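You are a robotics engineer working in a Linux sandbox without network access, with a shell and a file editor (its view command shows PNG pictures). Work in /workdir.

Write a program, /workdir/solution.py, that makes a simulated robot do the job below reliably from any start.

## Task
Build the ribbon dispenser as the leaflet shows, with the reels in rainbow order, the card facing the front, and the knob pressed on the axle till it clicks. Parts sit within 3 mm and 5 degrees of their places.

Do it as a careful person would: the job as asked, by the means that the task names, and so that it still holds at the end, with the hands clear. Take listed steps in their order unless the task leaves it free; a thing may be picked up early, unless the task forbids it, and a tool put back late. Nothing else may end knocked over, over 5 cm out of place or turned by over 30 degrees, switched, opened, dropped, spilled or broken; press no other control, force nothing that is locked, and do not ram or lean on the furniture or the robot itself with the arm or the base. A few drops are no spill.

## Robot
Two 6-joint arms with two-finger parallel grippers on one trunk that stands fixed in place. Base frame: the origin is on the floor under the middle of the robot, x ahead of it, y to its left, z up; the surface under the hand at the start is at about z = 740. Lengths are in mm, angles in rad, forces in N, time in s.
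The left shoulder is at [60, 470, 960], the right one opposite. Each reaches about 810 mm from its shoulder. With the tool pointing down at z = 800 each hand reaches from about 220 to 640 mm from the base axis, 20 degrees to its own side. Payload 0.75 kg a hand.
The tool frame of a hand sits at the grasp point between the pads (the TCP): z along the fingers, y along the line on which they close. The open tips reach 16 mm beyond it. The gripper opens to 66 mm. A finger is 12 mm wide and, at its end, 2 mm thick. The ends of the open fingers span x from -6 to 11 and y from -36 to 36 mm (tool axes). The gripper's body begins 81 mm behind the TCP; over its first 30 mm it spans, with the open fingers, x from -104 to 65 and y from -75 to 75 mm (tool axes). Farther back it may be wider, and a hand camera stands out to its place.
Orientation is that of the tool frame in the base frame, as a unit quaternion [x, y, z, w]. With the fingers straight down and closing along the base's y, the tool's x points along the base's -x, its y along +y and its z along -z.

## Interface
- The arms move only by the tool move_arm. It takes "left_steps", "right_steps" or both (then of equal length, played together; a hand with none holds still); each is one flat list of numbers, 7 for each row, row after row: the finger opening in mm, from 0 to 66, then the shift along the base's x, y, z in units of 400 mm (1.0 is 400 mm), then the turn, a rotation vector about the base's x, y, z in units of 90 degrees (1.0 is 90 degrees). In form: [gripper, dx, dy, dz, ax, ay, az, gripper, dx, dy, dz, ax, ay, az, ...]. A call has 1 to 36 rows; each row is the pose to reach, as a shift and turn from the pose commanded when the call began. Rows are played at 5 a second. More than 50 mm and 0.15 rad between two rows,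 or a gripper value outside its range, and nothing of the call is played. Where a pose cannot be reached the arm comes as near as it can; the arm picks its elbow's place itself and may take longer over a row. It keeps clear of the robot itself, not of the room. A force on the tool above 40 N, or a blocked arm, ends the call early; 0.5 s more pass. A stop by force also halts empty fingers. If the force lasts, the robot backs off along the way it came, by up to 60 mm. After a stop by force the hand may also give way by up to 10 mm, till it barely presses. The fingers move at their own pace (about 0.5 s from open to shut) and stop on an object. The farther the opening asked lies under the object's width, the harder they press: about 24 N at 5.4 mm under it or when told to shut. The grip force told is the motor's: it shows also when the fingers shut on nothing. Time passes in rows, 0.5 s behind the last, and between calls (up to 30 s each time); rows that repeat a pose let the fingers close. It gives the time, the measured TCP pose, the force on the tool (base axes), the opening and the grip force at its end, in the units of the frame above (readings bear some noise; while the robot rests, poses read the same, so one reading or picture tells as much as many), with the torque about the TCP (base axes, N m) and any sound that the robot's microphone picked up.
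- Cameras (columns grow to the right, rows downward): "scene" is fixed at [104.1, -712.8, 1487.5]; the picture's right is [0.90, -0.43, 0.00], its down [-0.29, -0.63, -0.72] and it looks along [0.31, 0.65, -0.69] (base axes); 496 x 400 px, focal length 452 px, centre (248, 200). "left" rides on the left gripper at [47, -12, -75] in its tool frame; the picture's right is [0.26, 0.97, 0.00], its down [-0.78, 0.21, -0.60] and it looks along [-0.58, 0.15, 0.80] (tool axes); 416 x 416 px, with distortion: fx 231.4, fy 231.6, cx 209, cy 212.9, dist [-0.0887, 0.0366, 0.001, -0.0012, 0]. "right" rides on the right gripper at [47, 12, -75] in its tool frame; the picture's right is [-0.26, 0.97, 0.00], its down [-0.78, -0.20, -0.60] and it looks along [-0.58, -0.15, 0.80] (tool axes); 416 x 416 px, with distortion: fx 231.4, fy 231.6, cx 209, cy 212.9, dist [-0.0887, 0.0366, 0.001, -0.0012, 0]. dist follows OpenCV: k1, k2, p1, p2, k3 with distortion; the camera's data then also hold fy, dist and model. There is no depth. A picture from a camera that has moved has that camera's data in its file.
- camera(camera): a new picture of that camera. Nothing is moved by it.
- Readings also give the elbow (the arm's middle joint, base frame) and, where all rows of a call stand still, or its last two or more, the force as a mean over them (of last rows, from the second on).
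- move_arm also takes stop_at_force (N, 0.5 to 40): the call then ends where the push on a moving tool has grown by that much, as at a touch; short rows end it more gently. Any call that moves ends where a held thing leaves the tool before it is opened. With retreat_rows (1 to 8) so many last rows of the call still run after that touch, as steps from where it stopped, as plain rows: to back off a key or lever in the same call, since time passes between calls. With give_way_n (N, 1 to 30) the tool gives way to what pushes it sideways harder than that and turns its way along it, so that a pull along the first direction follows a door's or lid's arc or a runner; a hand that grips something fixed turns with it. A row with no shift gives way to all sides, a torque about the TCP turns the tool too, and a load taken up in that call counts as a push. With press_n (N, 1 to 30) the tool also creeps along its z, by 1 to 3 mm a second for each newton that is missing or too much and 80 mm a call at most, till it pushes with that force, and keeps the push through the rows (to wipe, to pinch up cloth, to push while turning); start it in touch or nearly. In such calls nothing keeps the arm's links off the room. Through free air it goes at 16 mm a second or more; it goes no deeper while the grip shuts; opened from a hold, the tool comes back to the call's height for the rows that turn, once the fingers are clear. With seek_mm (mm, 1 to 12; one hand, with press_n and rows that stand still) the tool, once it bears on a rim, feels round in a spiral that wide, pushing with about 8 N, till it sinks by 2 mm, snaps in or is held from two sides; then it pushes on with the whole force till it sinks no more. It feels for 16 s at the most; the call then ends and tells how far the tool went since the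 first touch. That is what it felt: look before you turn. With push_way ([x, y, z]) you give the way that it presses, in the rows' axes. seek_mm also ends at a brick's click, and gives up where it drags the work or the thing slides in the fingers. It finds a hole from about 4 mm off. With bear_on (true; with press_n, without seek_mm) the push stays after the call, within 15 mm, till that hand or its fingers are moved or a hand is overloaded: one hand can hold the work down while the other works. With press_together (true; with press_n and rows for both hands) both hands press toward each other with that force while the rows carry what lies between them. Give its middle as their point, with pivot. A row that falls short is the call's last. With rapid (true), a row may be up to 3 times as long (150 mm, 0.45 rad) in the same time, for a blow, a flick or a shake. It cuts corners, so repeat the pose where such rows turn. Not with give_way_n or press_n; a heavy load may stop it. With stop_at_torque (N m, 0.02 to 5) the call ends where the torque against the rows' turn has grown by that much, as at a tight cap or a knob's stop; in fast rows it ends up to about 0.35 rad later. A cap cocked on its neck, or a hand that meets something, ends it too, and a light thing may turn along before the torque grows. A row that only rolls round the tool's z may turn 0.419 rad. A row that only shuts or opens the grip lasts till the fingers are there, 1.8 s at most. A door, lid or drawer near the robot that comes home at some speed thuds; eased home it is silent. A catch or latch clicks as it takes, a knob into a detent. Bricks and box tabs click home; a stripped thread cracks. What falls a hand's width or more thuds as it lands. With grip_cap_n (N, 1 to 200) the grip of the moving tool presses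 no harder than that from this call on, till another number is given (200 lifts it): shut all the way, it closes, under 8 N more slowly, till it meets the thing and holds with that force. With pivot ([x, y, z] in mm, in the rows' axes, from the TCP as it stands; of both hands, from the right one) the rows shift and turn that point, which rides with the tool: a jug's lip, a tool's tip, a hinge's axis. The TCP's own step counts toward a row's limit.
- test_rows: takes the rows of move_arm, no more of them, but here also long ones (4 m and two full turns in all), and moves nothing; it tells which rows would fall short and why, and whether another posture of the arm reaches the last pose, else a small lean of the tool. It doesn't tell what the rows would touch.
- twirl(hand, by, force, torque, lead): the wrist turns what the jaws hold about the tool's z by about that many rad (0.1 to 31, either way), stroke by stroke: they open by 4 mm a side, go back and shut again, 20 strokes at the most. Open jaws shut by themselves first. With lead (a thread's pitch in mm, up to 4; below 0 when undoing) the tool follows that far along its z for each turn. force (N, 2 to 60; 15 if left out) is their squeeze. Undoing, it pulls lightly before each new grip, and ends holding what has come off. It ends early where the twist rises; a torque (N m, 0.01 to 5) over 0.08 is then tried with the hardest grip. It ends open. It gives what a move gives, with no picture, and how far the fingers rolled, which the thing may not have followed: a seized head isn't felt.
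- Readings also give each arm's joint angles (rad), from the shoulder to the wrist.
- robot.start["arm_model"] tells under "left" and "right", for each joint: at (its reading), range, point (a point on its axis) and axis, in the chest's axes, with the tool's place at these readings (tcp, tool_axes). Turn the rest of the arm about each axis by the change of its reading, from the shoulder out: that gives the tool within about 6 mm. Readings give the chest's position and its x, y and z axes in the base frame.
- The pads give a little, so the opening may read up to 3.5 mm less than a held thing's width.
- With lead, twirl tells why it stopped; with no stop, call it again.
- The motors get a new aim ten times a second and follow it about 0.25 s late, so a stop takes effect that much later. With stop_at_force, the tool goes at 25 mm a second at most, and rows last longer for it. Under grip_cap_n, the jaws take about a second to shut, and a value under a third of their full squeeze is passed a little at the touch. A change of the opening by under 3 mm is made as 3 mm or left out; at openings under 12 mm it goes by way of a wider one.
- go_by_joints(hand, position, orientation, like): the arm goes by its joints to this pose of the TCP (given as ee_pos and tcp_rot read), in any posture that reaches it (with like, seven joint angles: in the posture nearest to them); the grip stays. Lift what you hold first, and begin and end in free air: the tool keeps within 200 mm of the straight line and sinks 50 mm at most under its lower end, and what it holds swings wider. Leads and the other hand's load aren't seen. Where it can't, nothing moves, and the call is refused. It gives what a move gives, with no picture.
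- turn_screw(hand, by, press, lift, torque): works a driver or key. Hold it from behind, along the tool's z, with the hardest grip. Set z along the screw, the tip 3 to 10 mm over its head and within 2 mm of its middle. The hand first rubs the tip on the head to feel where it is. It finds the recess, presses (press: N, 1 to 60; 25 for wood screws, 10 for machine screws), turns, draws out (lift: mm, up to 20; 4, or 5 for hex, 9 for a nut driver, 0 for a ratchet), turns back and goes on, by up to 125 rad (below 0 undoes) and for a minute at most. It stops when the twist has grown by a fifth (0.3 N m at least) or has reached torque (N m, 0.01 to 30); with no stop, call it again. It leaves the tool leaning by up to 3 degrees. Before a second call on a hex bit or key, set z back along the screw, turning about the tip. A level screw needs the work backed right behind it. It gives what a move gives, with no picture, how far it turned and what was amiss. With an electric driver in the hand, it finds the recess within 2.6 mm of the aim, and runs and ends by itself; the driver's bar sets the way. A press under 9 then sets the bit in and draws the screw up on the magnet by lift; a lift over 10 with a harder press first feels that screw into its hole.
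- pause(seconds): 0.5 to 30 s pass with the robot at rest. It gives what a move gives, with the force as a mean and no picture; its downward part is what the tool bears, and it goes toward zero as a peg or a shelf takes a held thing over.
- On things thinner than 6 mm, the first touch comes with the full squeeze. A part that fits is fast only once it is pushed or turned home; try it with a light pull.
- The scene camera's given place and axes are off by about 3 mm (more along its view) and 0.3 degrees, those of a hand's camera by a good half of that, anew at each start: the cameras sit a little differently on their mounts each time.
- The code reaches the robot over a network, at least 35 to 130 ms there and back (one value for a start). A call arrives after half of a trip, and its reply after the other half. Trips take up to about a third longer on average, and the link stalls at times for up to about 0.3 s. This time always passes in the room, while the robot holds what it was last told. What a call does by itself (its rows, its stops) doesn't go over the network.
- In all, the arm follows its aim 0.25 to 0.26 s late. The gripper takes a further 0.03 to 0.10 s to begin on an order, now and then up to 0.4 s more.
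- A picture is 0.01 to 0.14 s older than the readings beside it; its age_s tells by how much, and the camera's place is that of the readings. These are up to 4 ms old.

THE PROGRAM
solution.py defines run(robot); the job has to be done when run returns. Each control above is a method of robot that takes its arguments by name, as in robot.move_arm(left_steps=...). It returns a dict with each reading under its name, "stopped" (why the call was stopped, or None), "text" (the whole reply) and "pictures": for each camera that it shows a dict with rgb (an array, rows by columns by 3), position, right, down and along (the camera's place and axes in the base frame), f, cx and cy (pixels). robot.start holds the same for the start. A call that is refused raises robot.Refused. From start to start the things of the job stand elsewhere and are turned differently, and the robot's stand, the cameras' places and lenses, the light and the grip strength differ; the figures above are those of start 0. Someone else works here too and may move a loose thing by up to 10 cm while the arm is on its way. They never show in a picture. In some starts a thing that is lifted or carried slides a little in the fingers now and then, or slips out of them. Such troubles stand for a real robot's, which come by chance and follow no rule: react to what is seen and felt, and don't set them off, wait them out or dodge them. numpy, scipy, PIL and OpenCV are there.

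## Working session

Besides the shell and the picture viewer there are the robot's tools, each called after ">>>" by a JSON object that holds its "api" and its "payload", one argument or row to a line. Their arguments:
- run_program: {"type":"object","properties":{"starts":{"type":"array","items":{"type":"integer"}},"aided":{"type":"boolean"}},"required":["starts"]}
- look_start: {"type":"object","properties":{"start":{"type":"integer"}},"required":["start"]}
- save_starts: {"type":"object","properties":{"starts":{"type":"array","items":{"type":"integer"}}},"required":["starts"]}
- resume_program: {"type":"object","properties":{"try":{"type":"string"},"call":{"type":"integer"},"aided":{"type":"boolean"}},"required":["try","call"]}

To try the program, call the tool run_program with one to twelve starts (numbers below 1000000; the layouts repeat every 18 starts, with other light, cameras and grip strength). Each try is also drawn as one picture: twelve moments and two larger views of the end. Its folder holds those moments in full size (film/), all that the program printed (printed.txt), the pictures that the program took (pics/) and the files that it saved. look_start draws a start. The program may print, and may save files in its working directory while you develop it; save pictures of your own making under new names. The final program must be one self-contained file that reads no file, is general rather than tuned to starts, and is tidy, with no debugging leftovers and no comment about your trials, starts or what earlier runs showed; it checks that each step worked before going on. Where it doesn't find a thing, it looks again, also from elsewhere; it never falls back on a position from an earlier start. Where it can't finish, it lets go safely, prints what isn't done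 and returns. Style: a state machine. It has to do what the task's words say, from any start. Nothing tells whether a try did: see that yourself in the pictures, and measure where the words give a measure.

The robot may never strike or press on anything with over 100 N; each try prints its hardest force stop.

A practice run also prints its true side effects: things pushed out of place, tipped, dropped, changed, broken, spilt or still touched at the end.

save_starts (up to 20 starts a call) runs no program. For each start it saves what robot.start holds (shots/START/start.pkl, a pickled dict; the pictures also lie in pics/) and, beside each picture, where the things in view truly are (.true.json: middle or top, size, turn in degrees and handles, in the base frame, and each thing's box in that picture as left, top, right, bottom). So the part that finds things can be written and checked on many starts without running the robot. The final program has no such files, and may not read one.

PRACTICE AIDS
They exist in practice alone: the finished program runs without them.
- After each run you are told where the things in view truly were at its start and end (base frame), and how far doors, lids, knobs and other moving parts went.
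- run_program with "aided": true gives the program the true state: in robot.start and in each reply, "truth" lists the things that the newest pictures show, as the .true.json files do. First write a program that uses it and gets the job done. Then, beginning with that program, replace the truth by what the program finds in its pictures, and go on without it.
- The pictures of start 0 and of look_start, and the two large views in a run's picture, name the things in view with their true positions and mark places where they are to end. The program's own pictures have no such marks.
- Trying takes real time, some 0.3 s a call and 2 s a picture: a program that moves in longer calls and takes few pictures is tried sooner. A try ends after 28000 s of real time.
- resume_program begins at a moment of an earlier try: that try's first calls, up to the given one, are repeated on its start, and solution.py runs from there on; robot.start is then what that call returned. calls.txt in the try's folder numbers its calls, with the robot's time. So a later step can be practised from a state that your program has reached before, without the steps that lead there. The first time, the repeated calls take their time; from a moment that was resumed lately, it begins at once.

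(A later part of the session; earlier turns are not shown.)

```bash
cd /workdir; cat src/c_vision.py src/d_survey.py
```

```text
# ---------------------------------------------------------------- pictures

Edges = namedtuple('Edges', 'points along')
Fit = namedtuple('Fit', 'pose cov score count')


class Picture:
    """A camera's picture.  Its methods take poses in the camera's frame."""

    def __init__(self, data):
        self.image = np.asarray(data['rgb'], np.float32)
        self.size = np.array(self.image.shape[1::-1])
        self.focal = np.array([data['f'], data.get('fy', data['f'])])
        self.centre = np.array([data['cx'], data['cy']], float)
        self.lens = np.array(data.get('dist', np.zeros(5)), float)
        self.blocked = np.zeros(self.image.shape[:2], bool)
        self.fields = {}

    def project(self, points):
        depth = np.maximum(points[..., 2], 1)
        x, y = points[..., 0] / depth, points[..., 1] / depth
        k1, k2, p1, p2 = self.lens[:4]
        r = np.minimum(x * x + y * y, 3)
        gain = 1 + r * (k1 + k2 * r)
        return np.stack([x * gain + 2 * p1 * x * y + p2 * (r + 2 * x * x),
                         y * gain + 2 * p2 * x * y + p1 * (r + 2 * y * y)], -1) * self.focal + self.centre

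    def sample(self, pixels):
        pixels = pixels.astype(np.float32)
        return cv2.remap(self.image, pixels[..., 0], pixels[..., 1], cv2.INTER_CUBIC, borderMode=cv2.BORDER_REPLICATE)

    def block(self, clouds):
        mask = np.zeros(self.blocked.shape, np.uint8)
        for cloud in clouds:
            cv2.fillConvexPoly(mask, cv2.convexHull(np.rint(self.project(cloud)).astype(np.int32)), 1)
        self.blocked |= cv2.dilate(mask, np.ones((7, 7))) > 0

    def clear(self, points):
        """Which points lie in the picture, and not on the fingers."""
        pixels = self.project(points)
        inside = (points[..., 2] > 20) & (pixels > 5).all(-1) & (pixels < self.size - 6).all(-1)
        index = np.rint(np.clip(pixels, 0, self.size - 1)).astype(int)
        return inside & ~self.blocked[index[..., 1], index[..., 0]]

    def visible(self, members, T, others=()):
        """The edges of a group of (shape, pose in the group) that show, with the group at T."""
        bodies = [(shape, T @ place, 0.15) for shape, place in members] + [(shape, at, -1.0) for shape, at in others]
        points, along = [], []
        for shape, place in members:
            at = T @ place
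            view = inv(at)[:3, 3] - shape.points
            view /= norm(view, axis=1)[:, None]
            a, b = (shape.face1 * view).sum(1), (shape.face2 * view).sum(1)
            shown = np.where(shape.smooth, a * b < 0, np.maximum(a, b) > 0.03) & self.clear(apply(at, shape.points))
            points.append(apply(place, shape.points[shown]))
            along.append(shape.along[shown] @ place[:3, :3].T)
        points, along = np.vstack(points), np.vstack(along)
        for shape, at, skin in bodies:
            shown = ~shape.hides(inv(at)[:3, 3], apply(inv(at) @ T, points), skin)
            points, along = points[shown], along[shown]
        return Edges(points, along)

    def measure(self, edges, T, reach):
        """How far each edge lies beside its image, how much that counts, and how it changes with the pose."""
        at = apply(T, edges.points)
        pixels = self.project(at)
        tangent = (self.project(at + 0.2 * edges.along @ T[:3, :3].T) - pixels) * 5
        length = norm(tangent, axis=1)
        tangent /= length[:, None] + 1e-9
        normal = tangent[:, ::-1] * (-1, 1)
        steps = np.arange(-reach - 1.5, reach + 1.6, 0.5)
        line = pixels[:, None] + normal[:, None] * steps[:, None]
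        profile = sum(self.sample(line + tangent[:, None] * side) for side in (-1, 0, 1)) / 3
        slope = norm(profile[:, 4:] - profile[:, :-4] + profile[:, 3:-1] - profile[:, 1:-3], axis=2) / 2
        a, b, c = slope[:, :-2], slope[:, 1:-1], slope[:, 2:]
        strength = np.where((b > a) & (b >= c), b / (0.06 * norm(profile[:, 3:-3], axis=2) + 5), 0)
        offsets = steps[3:-3] + 0.5 * np.clip((a - c) / (2 * (a - 2 * b + c) - 1e-6), -0.5, 0.5)
        best = np.arange(len(at)), (np.minimum(strength, 3) * np.exp(-(offsets / reach) ** 2)).argmax(1)
        weight = np.minimum(length, 1)
        i, j = cKDTree(pixels).query_pairs(3.6, output_type='ndarray').T
        gap = np.abs(((pixels[i] - pixels[j]) * normal[i]).sum(1))
        close = (np.abs((normal[i] * normal[j]).sum(1)) > 0.95) & (gap > 0.45) & (gap < 2.2)
        weight[np.unique(np.r_[i[close], j[close]])] *= 0.3
        pull = np.stack([((self.project(at + 0.01 * axis) - pixels) * normal).sum(1) * 100 for axis in T[:3, :3].T], 1)
        return offsets[best], strength[best], weight, np.c_[np.cross(edges.points, pull), pull]

    def fit(self, edges_at, prior, cov, start=None, reaches=(5, 3, 2, 2)):
        """The likeliest pose, given the edges in the picture and a prior pose with its covariance."""
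        T, stiffness = prior if start is None else start, inv(cov)
        for reach in reaches:
            edges = edges_at(T)
            if len(edges.points) < 12:
                return Fit(T, cov, 0.0, 0)
            offset, strength, weight, J = self.measure(edges, T, reach)
            trust = weight * np.clip(strength - 0.5, 0, 1) * 4 / (1 + weight.sum() / 30)
            away, d = difference(prior, T), np.zeros(6)
            for width in reach * np.array([1, 0.6, 0.4, 0.3]):
                weighted = J.T * trust / (1 + ((offset - J @ d) / width) ** 2) ** 2
                d = np.linalg.solve(weighted @ J + stiffness, weighted @ offset - stiffness @ away)
            T = T @ motion(d)
        found = (np.abs(offset - J @ d) < 1) & (strength > 1)
        return Fit(T, inv(weighted @ J + stiffness), weight @ found / weight.sum(), weight.sum())

    def field(self, blur):
        """Edge directions as doubled angles, smeared by blur pixels."""
        if blur not in self.fields:
            smooth = cv2.GaussianBlur(self.image, (0, 0), 0.8)
            gx, gy = cv2.Sobel(smooth, -1, 1, 0) / 8, cv2.Sobel(smooth, -1, 0, 1) / 8
            doubled = np.dstack([(gx * gx - gy * gy).sum(2), (2 * gx * gy).sum(2)])
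            doubled /= (norm(doubled, axis=2) + (0.04 * norm(smooth, axis=2) + 4) ** 2)[..., None]
            doubled[self.blocked] = 0
            doubled[[0, 1, 2, 3, -1]] = doubled[:, [0, -1]] = 0
            self.fields[blur] = cv2.GaussianBlur(doubled, (0, 0), blur)
        return self.fields[blur]

    def rate(self, edges, poses, blur):
        """How well the picture's edges run along the given ones, for each of many poses."""
        field, marks = self.field(blur), []
        points, along = edges.points.astype(np.float32), edges.along.astype(np.float32)
        for some in np.array_split(poses.astype(np.float32), len(poses) // 2000 + 1):
            rotation = some[:, :3, :3].transpose(0, 2, 1)
            at, way = points @ rotation + some[:, None, :3, 3], along @ rotation
            pixels = self.project(at).astype(np.float32)
            seen = cv2.remap(field, pixels[..., 0], pixels[..., 1], cv2.INTER_LINEAR)
            u, v = (way[..., k] * at[..., 2] - way[..., 2] * at[..., k] for k in (0, 1))
            marks.append(((seen[..., 0] * (v * v - u * u) - seen[..., 1] * 2 * u * v) / (u * u + v * v + 1e-6)).mean(1))
        return np.concatenate(marks)

    def scan(self, edges, poses, count):
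        """The best few of many poses that differ from each other, each improved by small random steps."""
        marks = self.rate(edges, poses, 3)
        order = np.argsort(-marks)[:600]
        places = self.project(np.stack([apply(T, edges.points[::8]) for T in poses[order]]))
        chosen = []
        for k in range(len(order)):
            if len(chosen) < 3 * count and all(norm(places[k] - places[j], axis=1).mean() > 7 for j in chosen):
                chosen.append(k)
        best, middle = poses[order[chosen]], shift(*edges.points.mean(0))
        size = norm(edges.points - middle[:3, 3], axis=1).mean()
        for blur in (3, 2, 1.2):
            step = blur * np.median(best[:, 2, 3]) / self.focal[0] * 0.7
            moves = middle @ scattered(np.eye(4), spread(min(step / size / DEG, 6), step), 150) @ inv(middle)
            tried = best[:, None] @ moves
            marks = self.rate(edges, tried.reshape(-1, 4, 4), blur).reshape(len(best), -1)
            best = tried[np.arange(len(best)), marks.argmax(1)]
        return best[np.argsort(-marks.max(1))[:count]]


RANDOM = np.random.default_rng(0)


def scattered(T, cov, count):
    """T itself and random poses around it."""
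    d = RANDOM.standard_normal((count, 6)) @ np.linalg.cholesky(cov).T
    d[0] = 0
    moves = np.tile(np.eye(4), (count, 1, 1))
    moves[:, :3, :3], moves[:, :3, 3] = Rotation.from_rotvec(d[:, :3]).as_matrix(), d[:, 3:]
    return T @ moves


def thinned(edges, count):
    """A few of the edge points, spread evenly."""
    distance, chosen = np.full(len(edges.points), np.inf), [0]
    while len(chosen) < min(count, len(edges.points)):
        distance = np.minimum(distance, norm(edges.points - edges.points[chosen[-1]], axis=1))
        chosen.append(distance.argmax())
    return Edges(edges.points[chosen], edges.along[chosen])


def top_edges(members):
    """The edges of a group that show from anywhere above it."""
    points, along = [], []
    for shape, place in members:
        up = place[2, :3]
        top = (np.maximum(shape.face1 @ up, shape.face2 @ up) > 0.7) & ~shape.smooth
        top |= shape.smooth & ((shape.face1 @ up) * (shape.face2 @ up) <= 0) & (np.abs(shape.along @ up) < 0.3)
        top &= np.abs((shape.face1 - shape.face2) @ up) + ~shape.smooth > 1e-3
        points.append(apply(place, shape.points[top]))
        along.append(shape.along[top] @ place[:3, :3].T)
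    return Edges(np.vstack(points), np.vstack(along))


# ---------------------------------------------------------------- calibration

HEIGHTS = {'stand': TABLE + STAND_FEET, 'left mat': TABLE, 'right mat': TABLE}
PASSING = np.r_[[0.002] * 3, [0.4] * 3]


class Survey:
    """A Kalman filter over the arms' errors and the places of the stand and the mats.

    An arm has six joint offsets, a lasting error of the hand's pose, and a passing one that is new in each
    picture.  A place has x, y, yaw and z.
    """

    def __init__(self):
        arm = np.r_[[0.03] * 6, [0.003] * 3, [0.7] * 3, PASSING]
        sigmas = {'left': arm, 'right': arm, **{name: [100, 100, 1, 0.4] for name in HEIGHTS}}
        ends = np.cumsum([len(s) for s in sigmas.values()])
        self.index = {name: np.arange(end - len(sigmas[name]), end) for name, end in zip(sigmas, ends)}
        self.x, self.P = np.zeros(ends[-1]), np.diag(np.concatenate(list(sigmas.values())) ** 2)

    def reset(self, index, values, sigmas):
        self.x[index] = values
        self.P[index] = self.P[:, index] = 0
        self.P[index, index] = np.square(sigmas)

    def put(self, name, T, shifts, turns):
        """Assumes a place to be near T, within so many mm and degrees."""
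        self.reset(self.index[name][:3], [T[0, 3], T[1, 3], yaw_of(T)], [shifts, shifts, turns * DEG])

    def loosen(self, name, shifts, turns):
        index = self.index[name][:3]
        self.P[index, index] += np.square([shifts, shifts, turns * DEG])

    def place(self, name, x=None):
        values = (self.x if x is None else x)[self.index[name]]
        return flat_pose(*values[:3], HEIGHTS[name] + values[3])

    def hand(self, arm, reading, x=None):
        """Where the finger tips truly are when the TCP reads so."""
        e = (self.x if x is None else x)[self.index[arm.name]]
        return forward(arm.side, inverse(arm.side, reading)[0] + e[:6]) @ TCP_TO_TIPS @ motion(e[6:12] + e[12:])

    def reading(self, arm, hand):
        e = self.x[self.index[arm.name]]
        return forward(arm.side, inverse(arm.side, hand @ inv(TCP_TO_TIPS @ motion(e[6:12] + e[12:])))[0] - e[:6])

    def new_picture(self, arm):
        self.reset(self.index[arm.name][12:], 0, PASSING)

    def predict(self, arm, name, x):
        """A place's pose in the frame of the arm's camera, and its derivative by the state."""
        def seen(state):
            return inv(self.hand(arm, arm.reading, state) @ arm.mount) @ self.place(name, state)
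        T, J = seen(x), np.zeros((6, len(x)))
        for k in np.r_[self.index[arm.name], self.index[name]]:
            J[:, k] = difference(T, seen(x + 1e-4 * (np.arange(len(x)) == k))) * 1e4
        return T, J

    def expect(self, arm, name):
        T, J = self.predict(arm, name, self.x)
        return T, J @ self.P @ J.T

    def absorb(self, arm, name, prior, cov, fit):
        """Takes in what a fit has added to its prior."""
        information = inv(fit.cov) - inv(cov)
        pull, x = inv(cov) @ difference(prior, fit.pose), self.x
        for _ in range(2):
            T, J = self.predict(arm, name, x)
            gain = self.P @ J.T @ inv(np.eye(6) + information @ J @ self.P @ J.T)
            x = self.x + gain @ (pull + information @ (difference(T, fit.pose) + J @ (x - self.x)))
        P = self.P - gain @ information @ J @ self.P
        self.x, self.P = x, (P + P.T) / 2
```

```bash
cd /workdir; cat src/e_arm.py src/f_plan.py
```

```text
# ---------------------------------------------------------------- the arms

WIDE, FREE_AIR, NO_LOAD = 66.0, 880.0, np.zeros((0, 3))
DETOURS = [(-70, 70, 30), (-100, 0, 30), (0, 110, 30), (70, 90, 30), (-100, 160, 60), (-150, 60, 60), (0, 220, 60)]


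def offset(A, B):
    """The turn and the shift from A to B, in the base's axes."""
    return np.r_[rotation_vector(B @ inv(A)), B[:3, 3] - A[:3, 3]]


def moved(T, d):
    return pose(turn(d[:3])[:3, :3] @ T[:3, :3], T[:3, 3] + d[3:])


def raised(T, height):
    return shift(z=height) @ T


def swayed(hand, point, way):
    """The hand's pose when it has swung a point aside about the wrist, which is the nimblest joint."""
    wrist = apply(hand @ inv(TCP_TO_TIPS), -Z * WRIST_TO_TCP)
    return about(wrist, np.cross(way, Z) / (wrist[2] - point[2])) @ hand


def steps_between(A, B, step, turning=0.12):
    d = offset(A, B)
    n = int(max(norm(d[3:]) / step, norm(d[:3]) / turning)) + 1
    return [moved(A, d * k / n) for k in range(1, n + 1)]


class Rig:
    """The robot with its two arms."""

    def __init__(self, robot):
        self.robot, self.survey, self.reply, self.settled, self.clicks = robot, Survey(), robot.start, False, 0
        self.left, self.right = self.arms = Arm(self, 'left', 1), Arm(self, 'right', -1)

    def note(self, reply, settled=False):
        self.reply, self.settled = reply, settled
        self.clicks += any(sound in str(reply.get('heard')) for sound in ('snap', 'click'))
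        for arm in self.arms:
            arm.note(reply)

    def settle(self):
        """Lets the soft joints come to rest, so that the readings hold for the next pictures."""
        if not self.settled:
            self.note(self.robot.pause(seconds=0.5), True)

    def play(self, paths, **options):
        """Plays equally long lists of commanded poses, one for each arm that moves.  False if it was cut short."""
        for first in range(0, len(next(iter(paths.values()))), 36):
            rows = {arm.name + '_steps': arm.rows(path[first:first + 36]) for arm, path in paths.items()}
            self.note(self.robot.move_arm(**rows, **options))
            whole = not self.reply['stopped']
            for arm, path in paths.items():
                arm.command = path[first:first + 36][-1] if whole else arm.reading
                if whole and f'{arm.name} hand out of reach' in self.reply['text']:
                    arm.command = forward(arm.side, inverse(arm.side, arm.reading)[0] + arm.lead)
            if not whole:
                return False
        return True


class Arm:
    """An arm.  Goals are true poses of the finger tips; the reading and the command are the robot's own."""

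    def __init__(self, rig, name, side):
        self.rig, self.name, self.side = rig, name, side
        self.note(rig.robot.start)
        self.command, self.lead, self.opening, self.load = self.reading, np.zeros(6), WIDE, NO_LOAD
        self.mount, self.mount_cov = CAMERA_MOUNT[side], spread(0.25, [1.5, 1.5, 4])

    def note(self, reply):
        self.reading = pose(Rotation.from_quat(reply[self.name + '_tcp_rot']).as_matrix(), reply[self.name + '_ee_pos'])
        self.width, self.force = reply[self.name + '_grip_width'], np.array(reply[self.name + '_wrist_force'])

    @property
    def hand(self):
        return self.rig.survey.hand(self, self.reading)

    @property
    def other(self):
        return self.rig.right if self is self.rig.left else self.rig.left

    @property
    def camera(self):
        return self.hand @ self.mount

    def rows(self, path):
        d = np.array([offset(self.command, T) for T in path])
        return np.c_[np.full(len(d), self.opening), d[:, 3:] / 400, d[:, :3] / (np.pi / 2)].ravel().tolist()

    def play(self, path, **options):
        return self.rig.play({self: path}, **options)

    def grip(self, opening, rows=3):
        self.opening, self.load = opening, NO_LOAD
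        self.play([self.command] * rows)

    def restate(self):
        """Gives the command as a pose, since rows count from a pose that the robot does not tell."""
        reply = self.rig.robot.go_by_joints(hand=self.name, position=self.command[:3, 3].tolist(),
                                            orientation=Rotation.from_matrix(self.command[:3, :3]).as_quat().tolist())
        self.rig.note(reply)
        self.learn(1)

    def leg(self, start, end):
        """The commands from a pose to another by the joints.  Between the ends, hand and load keep high over the table."""
        def outline(T):
            return apply(T @ TCP_TO_TIPS, np.r_[self.load, [Y * WIDE / 2, -Y * WIDE / 2]])

        a, b = inverse(self.side, start)[0], inverse(self.side, end)[0]
        path, ends = [start], [outline(start), outline(end)]
        for share in np.linspace(0, 1, 121)[1:]:
            T = forward(self.side, a + (b - a) * share)
            points = outline(T)
            floor = min(FREE_AIR, *(P[:, 2].min() + 1.5 * norm((points - P)[:, :2], axis=1).max() for P in ends))
            T[2, 3] += max(floor - points[:, 2].min(), 0)
            d = offset(path[-1], T)
            if norm(d[3:]) > 28 or norm(d[:3]) > 0.09 or share == 1:
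                path += steps_between(path[-1], T, 45, 0.14)
        return path[1:]

    def way_to(self, goal):
        """The commands that lead to a goal clear of the other arm, directly or round it; None if there are none."""
        start, end = self.command, self.rig.survey.reading(self, goal)
        for detour in [None] + [shift(x, y * self.side, z) @ T for x, y, z in DETOURS for T in (end, start)]:
            if detour is None or margin(self.side, detour @ TCP_TO_TIPS) > 0:
                path = self.leg(start, end) if detour is None else self.leg(start, detour) + self.leg(detour, end)
                gaps = apart(self.side, np.array([start] + path) @ TCP_TO_TIPS, self.other.reading @ TCP_TO_TIPS)
                if gaps.min() > min(30, gaps[0] - 6, max(gaps[-1] - 6, 10)):
                    return path
        return None

    def travel(self, goal):
        """Goes through free air."""
        path = self.way_to(goal)
        if path is None:
            raise Trouble(f'the {self.name} arm does not get past the other')
        whole = self.play(path + path[-1:])
        self.learn(1)
        if not whole:
            raise Trouble(f'the {self.name} arm was stopped on its way')

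    def aim(self, goal):
        """The command that brings the hand to the goal, given how far the joints have trailed of late.

        The shoulder has much friction, so where it has to turn back its lead is changed over at once.
        """
        now, end = (inverse(self.side, T)[0] for T in (self.reading, self.rig.survey.reading(self, goal)))
        if end[1] > now[1] + 0.004 and self.lead[1] < -0.02:
            self.lead[1] = -0.01
        elif end[1] < now[1] - 0.008 and self.lead[1] > -0.026 and norm(offset(self.hand, goal)[3:]) > 6:
            self.lead[1] = -0.034
        return forward(self.side, np.clip(end + self.lead, JOINT_LOW, JOINT_HIGH))

    def learn(self, share):
        self.lead += share * (inverse(self.side, self.command)[0] - inverse(self.side, self.reading)[0] - self.lead)

    def glide(self, goal, step=12.0, **options):
        """Goes along a straight line.  After a short move much of the miss is chance, and counts for less."""
        length = norm(offset(self.hand, goal)[3:])
        path = steps_between(self.command, self.aim(goal), step, 0.07)
        whole = self.play(path + path[-1:], **options)
        self.learn(min(0.35 + length / 40, 1) if whole else 1)
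        if not whole:
            raise Trouble(f'the {self.name} arm was stopped')

    def lower(self, goal, height, step=3.5, slant=np.zeros(3)):
        """Goes down to a height over the goal in short steps, since the joints are most exact while they keep moving.

        The way leans by the slant.  False if the hand is held up.
        """
        now, lead = self.hand[2, 3] - goal[2, 3], None
        for level in np.linspace(now, height, max(int(np.ceil((now - height) / step)), 0) + 1)[1:]:
            level = min(level, now)
            self.glide(shift(*(Z * level + slant * (level - height))) @ goal)
            before, now = now, self.hand[2, 3] - goal[2, 3]
            if lead is None or now - level < 2 or before - now > 2.5:
                lead = self.lead.copy()
            elif now - level > 3.5 and before - now < 1.2:
                self.lead = lead
                return False
        return True

    def rock(self, goal, point, sways):
        """Aims at a goal, and from there swings a point aside by each of the sways."""
        aim = self.aim(goal)
        self.play([swayed(aim @ TCP_TO_TIPS, point, sway) @ inv(TCP_TO_TIPS) for sway in sways])

    def rise(self, *heights):
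        start = self.hand
        for height in heights:
            self.glide(raised(start, height))

    def look(self):
        self.rig.settle()
        picture = Picture(self.rig.robot.camera(camera=self.name)['pictures'][self.name])
        self.rig.survey.new_picture(self)
        if self.opening == WIDE and self.mount_cov[5, 5] > 0.01:
            self.find_fingers(picture)
        picture.block(apply(inv(self.mount), cloud) for cloud in finger_bodies(self.width))
        return picture

    def find_fingers(self, picture):
        """Refines the camera's place on the hand by the outlines of the open fingers."""
        edges, prior = Edges(*finger_edges(self.width)), inv(self.mount)
        starts = scattered(prior, self.mount_cov * 2, 4000)
        starts = starts[np.argsort(-picture.rate(edges, starts, 2))[:400:40]]
        fit = max((picture.fit(lambda T: edges, prior, self.mount_cov, start, (4, 3, 2, 2)) for start in starts),
                  key=lambda fit: fit.score)
        if fit.score > 0.72:
            self.mount, self.mount_cov = inv(fit.pose), fit.cov
# ---------------------------------------------------------------- where hands can reach

def hold_at(position, heading, tilt, back=0.0):
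    """The hand's pose in a thing's frame, with its tips so far back from a position.  Angles are in degrees."""
    return shift(*position) @ hand_turn(heading * DEG, tilt * DEG) @ shift(z=-back)


def leaning(side, angle=9.0, clear=2.3):
    """A divider's pose in its seat when it stands on one corner of its tab, so far clear of that end of the slot."""
    return shift(y=-clear * side) @ about(TAB_CORNER * (1, side, 1), X * -angle * DEG * side)


@dataclass
class Kind:
    """How the parts of one kind are handled."""
    shape: Shape
    width: float                    # between the fingers
    lift: float                     # how high it is carried over its place
    holds: dict                     # poses of the hand on it by tilt, the preferred tilt first
    mishaps: tuple                  # poses, from its seat, in which it may come to rest if it does not go in
    gate: float = 13.0              # the height over its seat where it begins to go in
    play: tuple = (1.2, 2.5)        # how far its bottom may be off there, along the stand's x and y
    slack: float = 6.0              # how far the fingers open to let it go
    drops: bool = False             # the fingers don't fit beside its seat, so it is let go at the gate
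    spins: bool = False             # it is round about its x
    flips: bool = False             # it looks the same after half a turn about its z
    rolls: bool = False             # it may be put down with another tilt than it was taken with
    stations: tuple = (0,)          # where it has to go along its x, from its seat

    @property
    def hold(self):
        return next(iter(self.holds.values()))[0]

    def like(self, T, other):
        """Of the poses that look the same as T, the one that is turned most like the other."""
        poses = [T, T @ turn(Z * np.pi)][:1 + self.flips]
        if self.spins:
            turns = [inv(P) @ other for P in poses]
            poses = [P @ turn(X * np.arctan2(R[2, 1] - R[1, 2], R[1, 1] + R[2, 2])) for P, R in zip(poses, turns)]
        return min(poses, key=lambda P: norm(difference(P, other)[:3]))

    def ease(self, side, T, hold, stations=(0,)):
        """The least margin of a hold on a part at T, lifted too, and at the stations along its x."""
        return np.min([margin(side, raised(T @ shift(x) @ hold, up)) for x in stations for up in (0, self.lift)], 0)

    def ways(self, side, T):
        """The pairs of holds, to take a part from T and to put it down, each with the cost of its tilts."""
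        ranked = [(rank, tilt, hold) for rank, (tilt, holds) in enumerate(self.holds.items()) for hold in holds]
        takes = [(rank - min(self.ease(side, T, hold), 20) / 4, tilt, hold) for rank, tilt, hold in ranked
                 if self.ease(side, T, hold) > -8]
        ways = []
        for rank, tilt, hold in ranked:
            fitting = [take for take in takes if self.rolls or take[1] == tilt]
            if fitting:
                cost, _, take = min(fitting, key=lambda entry: entry[0])
                ways.append((cost + rank, take, hold))
        return ways


def holds(position, headings, tilts, back=0.0):
    return {tilt: [hold_at(position, heading, tilt, back) for heading in headings] for tilt in tilts}


REEL_KIND = Kind(REEL, 14.1, 75, holds((0, 0, 0), (90, -90), (10, 20, 0, 30, -10, 40, -20), 16), (shift(z=9),),
                 spins=True, flips=True, rolls=True)
END_REEL_KIND = Kind(REEL, 14.1, 75, holds((0, 0, 0), (90, -90), (0, 10, 20, -10, 30, -20), 16), (shift(z=9),),
                     20, (1.1, 2.5), drops=True, spins=True, flips=True, rolls=True)
DIVIDER_KIND = Kind(DIVIDER, 3, 85, holds((0, 0, 29), (90, -90), (10, 15, 5, 20, 0, 25, 30, -10, 35, 40, -20)),
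                    (shift(z=8), leaning(1, 11, 1.5), leaning(-1, 11, 1.5)), 14, (1.2, 2.0), flips=True)
AXLE_KIND = Kind(AXLE, 21.8, 30, holds((7, 0, -5), (180,), (25, 30, 20, 35, 40)), (shift(12),),
                 slack=14, spins=True, stations=(0, 255))
KNOB_KIND = Kind(KNOB, 22, 30, holds((-7, 0, -3), (0,), (40, 35, 30, 25, 20)), (shift(-7),),
                 slack=14, spins=True, stations=(0, -40))
BAR_KIND = Kind(BAR, 12, 65, holds((0, 0, 1.5), (180, 0), (10, 20, 0, 30)),
                (shift(z=11), *(about(X * s * PIN_X, Y * s * 0.055) for s in (-1, 1))), 15, (0.9, 1.1), 5, flips=True)
CARD_KIND = Kind(CARD, 2, 70, holds((-4, 0, 15), (0,), (10, 20, 0, 30, 35)),
                 tuple(about(X * s * 27.5, Y * s * 0.13) for s in (-1, 1)), 11, (1.3, 0.8), 13)
BACKINGS = [hold_at((7, 0, -5), 180, tilt) for tilt in (40, 35, 30, 25, 20)]


def clearance(A, a, B, b):
    """How far apart the outlines of two shapes lie on the table."""
    gaps = []
    for T, inner, outer in ((inv(A) @ B, b, a), (inv(B) @ A, a, b)):
        corners = T[..., :2, :3] @ inner.corners.T + T[..., :2, 3:]
        gaps.append(np.maximum(corners.min(-1) - outer.high[:2], outer.low[:2] - corners.max(-1)).max(-1))
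    return np.maximum(*gaps)


class Floor:
    """The free part of the table between the mats, where the stand may go."""

    def __init__(self, left_mat, right_mat):
        self.mats = (left_mat, LEFT_MAT), (right_mat, RIGHT_MAT)
        self.front = min(apply(T, shape.corners)[:, 0].min() for T, shape in self.mats)
        self.back = left_mat[0, 3] + 140

    def room(self, stands):
        xs = stands[..., 0, :3] @ STAND.corners.T + stands[..., 0, 3:]
        return np.min([xs.min(-1) - self.front, self.back - xs.max(-1)]
                      + [clearance(stands, STAND, T, shape) - 12 for T, shape in self.mats], 0)

    def sample(self, count):
        sides = [T[1, 3] for T, _ in self.mats]
        states = RANDOM.uniform([self.front + 55, sides[1] + 200, -np.pi], [self.front + 230, sides[0] - 200, np.pi], (count, 3))
        return states[self.room(flat_pose(*states.T, HEIGHTS['stand'])) > 0]


PLATE_HOLDS = [hold_at((end * 100.3, AXLE_Y, 40), 90 + 90 * end, tilt) for end in (-1, 1) for tilt in (-15, 0, 15, 30)]


def plan_drag(floor, stand, steps, sides):
    """The arm's side, its hold and the way for a drag towards a pose that suits as many of the next steps as can be.

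    A step gives its margin for each of many poses of the stand.
    """
    states = floor.sample(20000)
    stands = flat_pose(*states.T, HEIGHTS['stand'])
    least, worth, goals = np.full(len(states), 25.0), np.zeros(len(states)), np.arange(len(states))
    for k, step in enumerate(steps):
        margins = step(stands[goals])
        goals, margins = goals[margins > 5], margins[margins > 5]
        if not len(goals):
            break
        least[goals] = np.minimum(least[goals], margins)
        worth[goals] = 100 + 30 * k + 4 * least[goals]
    goals = np.argsort(-worth)[:min(400, np.count_nonzero(worth))]
    if not len(goals):
        raise Trouble('the stand has no place where the hands reach it')

    def ways(origins, ends):
        d = ends - origins
        d[..., 2] = wrapped(d[..., 2])
        return d

    lever = np.array([1, 1, 150])
    cost = (norm(ways(states[:, None], states[goals]) * lever, axis=2) - worth[goals]).min(1)
    cost = np.where(worth > 0, -worth, cost + 150)
    here = np.array([stand[0, 3], stand[1, 3], yaw_of(stand)])
    d = ways(here, states)
    cost += 0.15 * norm(d * lever, axis=1)
    paths = flat_pose(*(here + d * np.linspace(0, 1, 13)[:, None, None]).transpose(2, 0, 1), HEIGHTS['stand'])
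    free = floor.room(paths).min(0) >= min(0, floor.room(stand)) - 1
    paths, cost, d = paths[:, free], cost[free], d[free]
    best = None
    for side in sides:
        for hold in PLATE_HOLDS:
            if free.any() and min(margin(side, raised(stand @ hold, up)) for up in (0, 60)) > 0:
                ease = np.minimum(margin(side, paths @ hold).min(0), margin(side, raised(paths[-1] @ hold, 60)))
                joints = inverse(side, paths @ hold @ inv(TCP_TO_TIPS))[0]
                ease[np.abs(np.diff(joints, axis=0)).max((0, 2)) > 1] = -1
                total = np.where(ease > 0, cost - np.minimum(ease, 25), np.inf)
                if np.isfinite(total.min()) and (best is None or total.min() < best[0]):
                    best = total.min(), side, hold, here + d[total.argmin()]
    if best is None:
        raise Trouble('no hand can take hold of the stand')
    return best[1:]
```

```bash
cd /workdir; cat src/g_scene.py; sed -n 1,290p src/h_job.py
```

```text
# ---------------------------------------------------------------- what stands where

PLACES = {'stand': STAND, 'left mat': LEFT_MAT, 'right mat': RIGHT_MAT}
REGIONS = {'stand': ([310, -230, -np.pi], [630, 210, np.pi]),
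           'left mat': ([370, 100, -112 * DEG], [640, 450, -68 * DEG]),
           'right mat': ([410, -510, -112 * DEG], [680, -160, -68 * DEG])}
GOOD = 0.68
ALONG_PADS = np.array([0, 1, 0, 1, 0, 1])


class Part:
    """A part.  It lies at a pose in its holder, which is a place or an arm."""

    def __init__(self, name, kind, arm, home, seat=None):
        self.name, self.kind, self.shape, self.arm, self.seat = name, kind, kind.shape, arm, seat
        self.holder, self.at, self.home, self.cov, self.taken = arm.name + ' mat', home, home, None, None


class Scene:
    """Keeps track of the places and the parts, from the pictures."""

    def __init__(self, rig):
        self.rig, self.survey, self.found = rig, rig.survey, set()
        left, right = rig.arms
        self.reels = [Part('reel', REEL_KIND, left, home) for home in REEL_HOMES]
        self.dividers = [Part(f'divider {k + 1}', DIVIDER_KIND, right, home, shift(PITCH * (k - 3), AXLE_Y, AXLE_Z))
                         for k, home in enumerate(DIVIDER_HOMES)]
        self.axle = Part('axle', AXLE_KIND, right, AXLE_HOME, shift(PLATE_OUT, AXLE_Y, AXLE_Z))
        self.knob = Part('knob', KNOB_KIND, left, KNOB_HOME, shift(-PLATE_OUT, AXLE_Y, AXLE_Z))
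        self.bar = Part('guide bar', BAR_KIND, right, BAR_HOME, shift(0, PIN_Y, POST_TOP))
        self.card = Part('card', CARD_KIND, left, CARD_HOME, shift(0, SLOT_Y, DECK))
        self.parts = self.reels + self.dividers + [self.axle, self.knob, self.bar, self.card]

    def frame(self, holder):
        return holder.hand if isinstance(holder, Arm) else self.survey.place(holder)

    def pose(self, part):
        return self.frame(part.holder) @ part.at

    def grasp(self, part, arm, hold):
        """Notes that the fingers have closed on a part, which squares it between them."""
        off = difference(np.eye(4), part.kind.like(inv(arm.hand) @ self.pose(part), inv(hold)) @ hold)
        part.holder, part.at, part.taken = arm, motion(off * ALONG_PADS) @ inv(hold), hold
        part.cov, arm.load = carried(spread(0.35, 0.5), part.at), apply(part.at, part.shape.corners)

    def obstacles(self, arm, parts=(), place=None):
        """All but some parts and a place, as the arm's camera has them."""
        things = [(PLACES[name], self.survey.place(name)) for name in self.found if name != place]
        things += [(p.shape, self.pose(p)) for p in self.parts
                   if p not in parts and (p.holder in self.found or isinstance(p.holder, Arm))]
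        to_camera = inv(arm.camera)
        return [(shape, to_camera @ T) for shape, T in things]

    def group(self, name):
        """A place with the parts that help to find it."""
        parts = [p for p in self.parts if p.holder == name != 'stand']
        return parts, [(PLACES[name], np.eye(4))] + [(p.shape, p.at) for p in parts]

    def locate(self, arm, picture, name):
        """Finds a place near where it is expected.  True if it is there."""
        parts, members = self.group(name)
        others = self.obstacles(arm, parts, name)
        prior, cov = self.survey.expect(arm, name)
        fit = match(picture, members, others, prior, cov, 40)
        if fit.score > GOOD:
            self.survey.absorb(arm, name, prior, cov, fit)
        return fit.score > GOOD

    def search(self, arm, picture, name):
        """Finds a place anywhere in its region.  True if it is in the picture."""
        parts, members = self.group(name)
        camera = arm.camera
        low, high = REGIONS[name]
        places = flat_pose(*RANDOM.uniform(low, high, (90000 if name == 'stand' else 40000, 3)).T, HEIGHTS[name])
        loaded = [(part.shape, part.at) for part in self.parts if part.holder == name and part not in parts]
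        others = self.obstacles(arm, [part for part in self.parts if part.holder == name], name)
        before, fits = (self.survey.x.copy(), self.survey.P.copy()), []
        for start in picture.scan(thinned(top_edges(members + loaded), 140), inv(camera) @ places, 6):
            self.survey.put(name, camera @ start, 25, 10)
            prior, cov = self.survey.expect(arm, name)
            fit = picture.fit(lambda T: picture.visible(members, T, others + [(shape, T @ at) for shape, at in loaded]),
                              prior, cov, start, (7, 5, 3, 2, 2))
            fits.append((fit.score * (fit.count > 100), start, prior, cov, fit))
        score, start, prior, cov, fit = max(fits, key=lambda entry: entry[0])
        self.survey.x, self.survey.P = before
        if score > GOOD:
            self.survey.put(name, camera @ start, 25, 10)
            self.survey.absorb(arm, name, prior, cov, fit)
            self.found.add(name)
        return score > GOOD

    def compare(self, arm, picture, part, rests):
        """How well a part shows at each of some poses in the stand, as a list of one; empty if it is hidden."""
        members, others = [(CROWN if part.shape is DIVIDER else part.shape, np.eye(4))], self.obstacles(arm, [part])
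        fits = [picture.fit(lambda T: picture.visible(members, T, others), inv(arm.camera) @ self.frame('stand') @ rest,
                            spread([0.8, 1.3, 0.8], 0.9), None, (3, 2)) for rest in rests]
        return [[fit.score for fit in fits]] if fits[0].count > 12 else []

    def inspect(self, arm, picture, part, cov):
        """Finds a part near where it is expected, and notes its pose.  True if it is there."""
        camera = arm.camera
        fit = match(picture, [(part.shape, np.eye(4))], self.obstacles(arm, [part]), inv(camera) @ self.pose(part), cov, 12)
        if fit.score > GOOD:
            part.at, part.cov = inv(self.frame(part.holder)) @ camera @ fit.pose, fit.cov
        return fit.score > GOOD

    def inspect_held(self, arm, picture, part, turns=0.6, shifts=0.6):
        """Finds a part in the fingers, where it may have slid along the pads by so many degrees and mm."""
        across = 0.05 if arm is part.holder else 0.6
        cov = part.cov + carried(spread([across, turns, across], [shifts, across, shifts]), part.at)
        before = part.at
        found = self.inspect(arm, picture, part, cov)
        if found and arm is not part.holder:
            part.at = motion(difference(np.eye(4), part.at @ inv(before)) * ALONG_PADS) @ before
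            part.cov = carried(spread(0.3, 0.3), part.at)
        return found

    def ribbon_colour(self, arm, picture, reel):
        """The mean colour of what shows of a reel's ribbon, as a list of one; empty if too little shows."""
        around = np.vstack([ring(circle(0, 0, 24.2, 48), 0, x) for x in (-3, 0, 3)])
        T = inv(arm.camera) @ self.pose(reel)
        points = apply(T, around)
        outward = (around * (0, 1, 1)) @ T[:3, :3].T / 24.2
        shown = picture.clear(points) & (dot(outward, points) < -0.5 * norm(points, axis=1))
        for shape, at in self.obstacles(arm, [reel]):
            shown &= ~shape.hides(inv(at)[:3, 3], apply(inv(at), points), -2.0)
        return [np.median(picture.sample(picture.project(points[shown])[None])[0], 0)] if shown.sum() > 12 else []


def match(picture, members, others, prior, cov, least):
    """Fits a group to a picture, starting from several poses if need be.  Too few edges give no score."""
    def edges_at(T):
        return picture.visible(members, T, others)

    def scored(start):
        fit = picture.fit(edges_at, prior, cov, start)
        return fit._replace(score=fit.score * (fit.count >= least))

    best = scored(prior)
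    edges = edges_at(prior)
    if best.score < 0.8 and len(edges.points) >= least:
        starts = picture.scan(thinned(edges, 120), scattered(prior, cov * 1.5, 4000), 3)
        best = max([best] + [scored(start) for start in starts], key=lambda fit: fit.score)
    return best
# ---------------------------------------------------------------- the job

OVER_STAND, PATIENCE = TABLE + 92, 5
ASIDES = [(0, 0), (0, -1.5), (0, 0), (2, -1), (-2, -1), (0, 2), (3, 0), (-3, 0), (0, -3), (0, 0)]
RAINBOW = {'red': (161, 51, 52), 'orange': (207, 115, 44), 'yellow': (224, 173, 60), 'green': (64, 102, 49),
           'teal': (66, 143, 140), 'blue': (56, 85, 145), 'purple': (104, 65, 123), 'pink': (190, 110, 130)}


def hues(colours):
    """Colours without their brightness, and without the cast that they have in common."""
    logs = np.log(np.array(colours, float) + 8)
    logs -= logs.mean(1, keepdims=True)
    return logs - logs.mean(0)


def viewpoint(arm, target, distance, heading, tilt):
    """The hand's pose that has the target in the half of the picture that the fingers leave free."""
    T = hand_turn(heading * DEG, tilt * DEG)
    return shift(*(target - apply(T @ arm.mount, unit([0, -0.45, 1]) * distance))) @ T


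class Job:
    """The state machine.  Each state is a method that returns the next one."""

    def __init__(self, robot):
        self.rig = Rig(robot)
        self.scene, self.survey = Scene(self.rig), self.rig.survey
        self.left, self.right = self.rig.arms
        self.todo, self.hold, self.troubles = list(self.scene.parts), None, 0

    def run(self, state):
        while state:
            try:
                state = self.enter(state)
            except (Trouble, self.rig.robot.Refused) as trouble:
                print(f'Trouble: {trouble}.')
                log('TROUBLE', trouble)
                self.troubles += 1
                state = self.recover if self.troubles <= PATIENCE else self.give_up

    def enter(self, state):
        return state()

    @property
    def stand(self):
        return self.survey.place('stand')

    def park(self, arm):
        arm.travel(shift(260, 400 * arm.side, 990) @ hand_turn(0, 0))
        arm.restate()

    def use(self, arm):
        """Clears the other arm out of the way."""
        if arm.other.hand[1, 3] * arm.other.side < 380:
            self.park(arm.other)
        return arm

    # ------------------------------------------------------------ looking

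    def overviews(self, arm):
        for x, y, distance, heading, tilt in ((470, 170, 470, -15, 22), (480, 300, 430, 0, 22), (450, 30, 400, -35, 25),
                                              (540, 230, 380, -5, 30), (440, -60, 380, -45, 30)):
            target = np.array([x + 30 * (arm.side < 0), y * arm.side - 60 * (arm.side < 0), TABLE])
            yield viewpoint(arm, target, distance, heading * arm.side, tilt)

    def viewpoints(self, arm, target, distance):
        """Poses from which the arm can look at a target, the easiest first."""
        away = target - shoulder(arm.side)
        outward = np.arctan2(away[1], away[0]) / DEG
        views = [(abs(aside) / 3 + abs(tilt - 20), viewpoint(arm, target, distance, outward + aside, tilt))
                 for aside in range(-75, 76, 15) for tilt in range(0, 51, 10)]
        limit = self.survey.place('left mat')[0, 3] + 110
        return [T for _, T in sorted(views, key=lambda view: view[0])
                if margin(arm.side, T) > 10 and T[2, 3] > 860 and T[0, 3] < limit]

    def round_about(self, arm, name, distance):
        """Three poses from which the arm sees a place from different sides."""
        views = self.viewpoints(arm, apply(self.survey.place(name), PLACES[name].middle), distance)
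        chosen = views[:1]
        while 0 < len(chosen) < 3:
            chosen.append(max(views, key=lambda T: min(norm(offset(T, other)[:3]) for other in chosen)))
        return chosen

    def side_views(self, arm, part, target, hands=()):
        """Three poses, clear of the given hands, from which the arm sees a part at a target slantwise."""
        middle, faces = apply(target, part.shape.middle), (target @ part.kind.hold)[:3, 1]

        def room(T):
            return min([100] + [apart(arm.side, T, hand) for hand in hands])

        def worth(T):
            sight = unit(middle - apply(T, arm.mount[:3, 3]))
            return room(T) / 300 + sight[2] / 2 - abs(abs(unit(sight * (1, 1, 0)) @ faces) - 0.78)

        views = [T for T in self.viewpoints(arm, middle + Z * 25, 300) if room(T) > 45]
        return sorted(views, key=worth, reverse=True)[:12:5]

    def see(self, arm, place, part=None, cov=None):
        """Takes a picture and finds a place in it, and a part."""
        picture = arm.look()
        found = self.scene.locate(arm, picture, place)
        return found and (part is None or self.scene.inspect(arm, picture, part, cov))

    def look_around(self):
        for arm in self.rig.arms:
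            self.park(arm)
        for arm in self.rig.arms:
            mat = arm.name + ' mat'
            for T in self.overviews(arm):
                arm.travel(T)
                picture = arm.look()
                for name in (mat, 'stand'):
                    if name not in self.scene.found:
                        self.scene.search(arm, picture, name)
                if mat in self.scene.found:
                    break
            else:
                raise Trouble(f'the {mat} was not found')
            self.park(arm)
        if 'stand' not in self.scene.found:
            self.find('stand')
        return self.calibrate

    def calibrate(self):
        """Looks at the mats and the stand from several sides, and tells the reels by their colours."""
        colours = {reel: [] for reel in self.scene.reels}
        for arm in self.rig.arms:
            for name, distance in ((arm.name + ' mat', 280), ('stand', 260)):
                for T in self.round_about(arm, name, distance):
                    arm.travel(T)
                    picture = arm.look()
                    if (self.scene.locate(arm, picture, name) or self.scene.search(arm, picture, name)) and name == 'left mat':
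                        for reel in colours:
                            colours[reel] += self.scene.ribbon_colour(arm, picture, reel)
            self.park(arm)
        if not all(colours.values()):
            raise Trouble('not all reels were seen')
        seen = hues([np.median(samples, 0) for samples in colours.values()])
        order = linear_sum_assignment(norm(hues(list(RAINBOW.values()))[:, None] - seen, axis=2) ** 2)[1]
        reels = self.todo[:8] = [self.scene.reels[k] for k in order]
        for k, (colour, reel) in enumerate(zip(RAINBOW, reels)):
            reel.name, reel.seat = f'{colour} reel', shift(PITCH * (k - 3.5), AXLE_Y, AXLE_Z)
        reels[0].kind = reels[-1].kind = END_REEL_KIND
        return self.choose

    def find(self, name):
        """Looks for a place that may have been moved, from near by and then from afar."""
        arms = [arm for arm in self.rig.arms if name in ('stand', arm.name + ' mat') and not self.tied(arm)]
        for arm in sorted(arms, key=lambda arm: len(arm.load)):
            near = self.round_about(arm, name, 320) if name in self.scene.found else []
            for T in near + list(self.overviews(arm)):
                arm.travel(T)
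                picture = arm.look()
                self.survey.loosen(name, 6, 2)
                if self.scene.locate(arm, picture, name) or self.scene.search(arm, picture, name):
                    return self.park(arm)
            self.park(arm)
        if arms:
            raise Trouble(f'the {name} was not found')

    # ------------------------------------------------------------ the order of work

    def ease(self, part):
        """The function that gives, for poses of the stand, the margin with which a part can be put in."""
        holds = [self.hold] if part.holder is part.arm else [way[2] for way in part.kind.ways(part.arm.side, self.scene.pose(part))]
        if not holds:
            raise Trouble(f'the {part.name} is out of reach')

        def margins(stands):
            best = np.max([part.kind.ease(part.arm.side, stands @ part.seat, hold, part.kind.stations) for hold in holds], 0)
            if part is self.scene.knob:
                return np.minimum(best, np.max([AXLE_KIND.ease(-1, stands @ self.scene.axle.seat, hold) for hold in BACKINGS], 0))
            return best
        return margins

    def choose(self):
        if not self.todo:
            return self.finish
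        part = self.todo[0]
        if part.holder is not part.arm:
            return self.take if self.ease(part)(self.stand) >= 0 else self.drag_stand
        if self.ease(part)(self.stand) < -12 and not self.captive(part):
            return self.drag_stand
        return {self.scene.axle: self.thread, self.scene.knob: self.mount_knob}.get(part, self.put)

    def drag_stand(self):
        """Drags the stand by an end plate to where the hands reach it."""
        floor = Floor(self.survey.place('left mat'), self.survey.place('right mat'))
        sides = [arm.side for arm in self.rig.arms if not len(arm.load)]
        side, hold, end = plan_drag(floor, self.stand, [self.ease(part) for part in self.todo], sides)
        arm = self.use(self.left if side > 0 else self.right)
        arm.opening = WIDE
        arm.travel(raised(self.stand @ hold, 100))
        for height in (60, 42):
            self.survey.loosen('stand', 2, 1)
            if not self.see(arm, 'stand'):
                raise Trouble('the stand is not where it was')
            arm.glide(raised(self.stand @ hold, height))
        arm.lower(self.stand @ hold, 0, 7)
        arm.grip(0, 4)
        if not 54 < arm.width < 63:
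            raise Trouble('the stand was missed')
        self.survey.loosen('stand', 2, 2)
        self.see(arm, 'stand')
        grip, now = inv(self.stand) @ arm.hand, np.r_[self.stand[:2, 3], yaw_of(self.stand)]
        d = np.r_[end[:2] - now[:2], wrapped(end[2] - now[2])]
        try:
            for share in np.linspace(0, 1, int(norm(d * [1, 1, 150]) / 30) + 2):
                arm.glide(flat_pose(*(now + d * share), HEIGHTS['stand'] + 3) @ grip)
            arm.glide(flat_pose(*end, HEIGHTS['stand']) @ grip)
        finally:
            self.survey.put('stand', arm.hand @ inv(grip), 4, 3)
        arm.grip(WIDE)
        arm.rise(12, 30, 60, 100)
        if not self.see(arm, 'stand'):
            raise Trouble('the stand is not where it was dragged')
        return self.choose

    # ------------------------------------------------------------ taking a part

    def reach_for(self, part, hold):
        """Brings the open fingers down round a part, and shuts them."""
        arm, kind = part.arm, part.kind

        def goal():
            T = self.scene.pose(part)
            return flat_pose(T[0, 3], T[1, 3], yaw_of(T), T[2, 3]) @ hold

        crowded = part.holder == 'stand' and kind not in (AXLE_KIND, KNOB_KIND)
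        arm.opening = WIDE
        arm.travel(raised(goal(), max(kind.lift, 60)))
        for height in (42, 26):
            self.survey.loosen(part.holder, *((4, 1) if height > 30 else (0.3, 0.1)))
            if not self.see(arm, part.holder, part, spread(1.5, 1.5)):
                raise Trouble(f'the {part.name} is not where it was')
            if height < 30 or crowded:
                arm.opening = kind.width + (kind.slack if crowded else 20)
            arm.glide(raised(goal(), height))
        if not arm.lower(goal(), 0, 5):
            raise Trouble(f'the fingers do not get round the {part.name}')
        arm.grip(0, 4)
        if not max(kind.width - 3.6, kind.width / 4) < arm.width < kind.width + 2:
            raise Trouble(f'the {part.name} was missed')

    def take(self):
        part = self.todo[0]
        arm, kind = self.use(part.arm), part.kind
        _, hold, self.hold = min(kind.ways(arm.side, self.scene.pose(part)), key=lambda way: way[0] - min(
            kind.ease(arm.side, self.stand @ part.seat, way[2], kind.stations), 20) / 2)
        self.reach_for(part, hold)
        self.scene.grasp(part, arm, hold)
        if not self.captive(part):
            arm.rise(10, 25, kind.lift)
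        self.scene.inspect_held(arm, arm.look(), part, 1.5, 1)
        return self.choose

    # ------------------------------------------------------------ a part in the hand

    def post_witness(self, part, target):
        """Brings the other hand to where its camera sees from the side how a part hangs in the fingers."""
        arm = part.arm.other
        for T in self.side_views(arm, part, target, (part.arm.hand, self.carried_to(part, target))):
            if not arm.way_to(T):
                continue
            arm.travel(T)
            picture = arm.look()
            self.survey.loosen('stand', 2, 1)
            if self.scene.locate(arm, picture, 'stand') and self.scene.inspect_held(arm, picture, part, 8, 5):
                return

    def watch(self, part, shifts=0.5, turns=0.3):
        """Has both cameras find the stand, which may have moved by so much, and the part in the hand."""
        self.survey.loosen('stand', shifts, turns)
        pictures = {arm: arm.look() for arm in (part.arm, part.arm.other)}
        if part.arm.width < part.kind.width / 4:
            raise Trouble(f'the {part.name} is not in the hand')
        if not any([self.scene.locate(arm, picture, 'stand') for arm, picture in pictures.items()]):
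            self.survey.loosen('stand', 5, 2)
            if not any([self.scene.locate(arm, picture, 'stand') for arm, picture in pictures.items()]):
                raise Trouble('the stand is not where it was')
        for arm, picture in pictures.items():
            self.scene.inspect_held(arm, picture, part)

    def carried_to(self, part, target):
        """The pose of the hand that has the part at a target, held about as planned."""
        return part.kind.like(target, target @ self.hold @ part.at) @ inv(part.at)

    def miss(self, part, target):
        """How far each corner of the part's bottom lies from where it would at the target, along the stand's axes."""
        now = part.kind.like(self.scene.pose(part), target)
```

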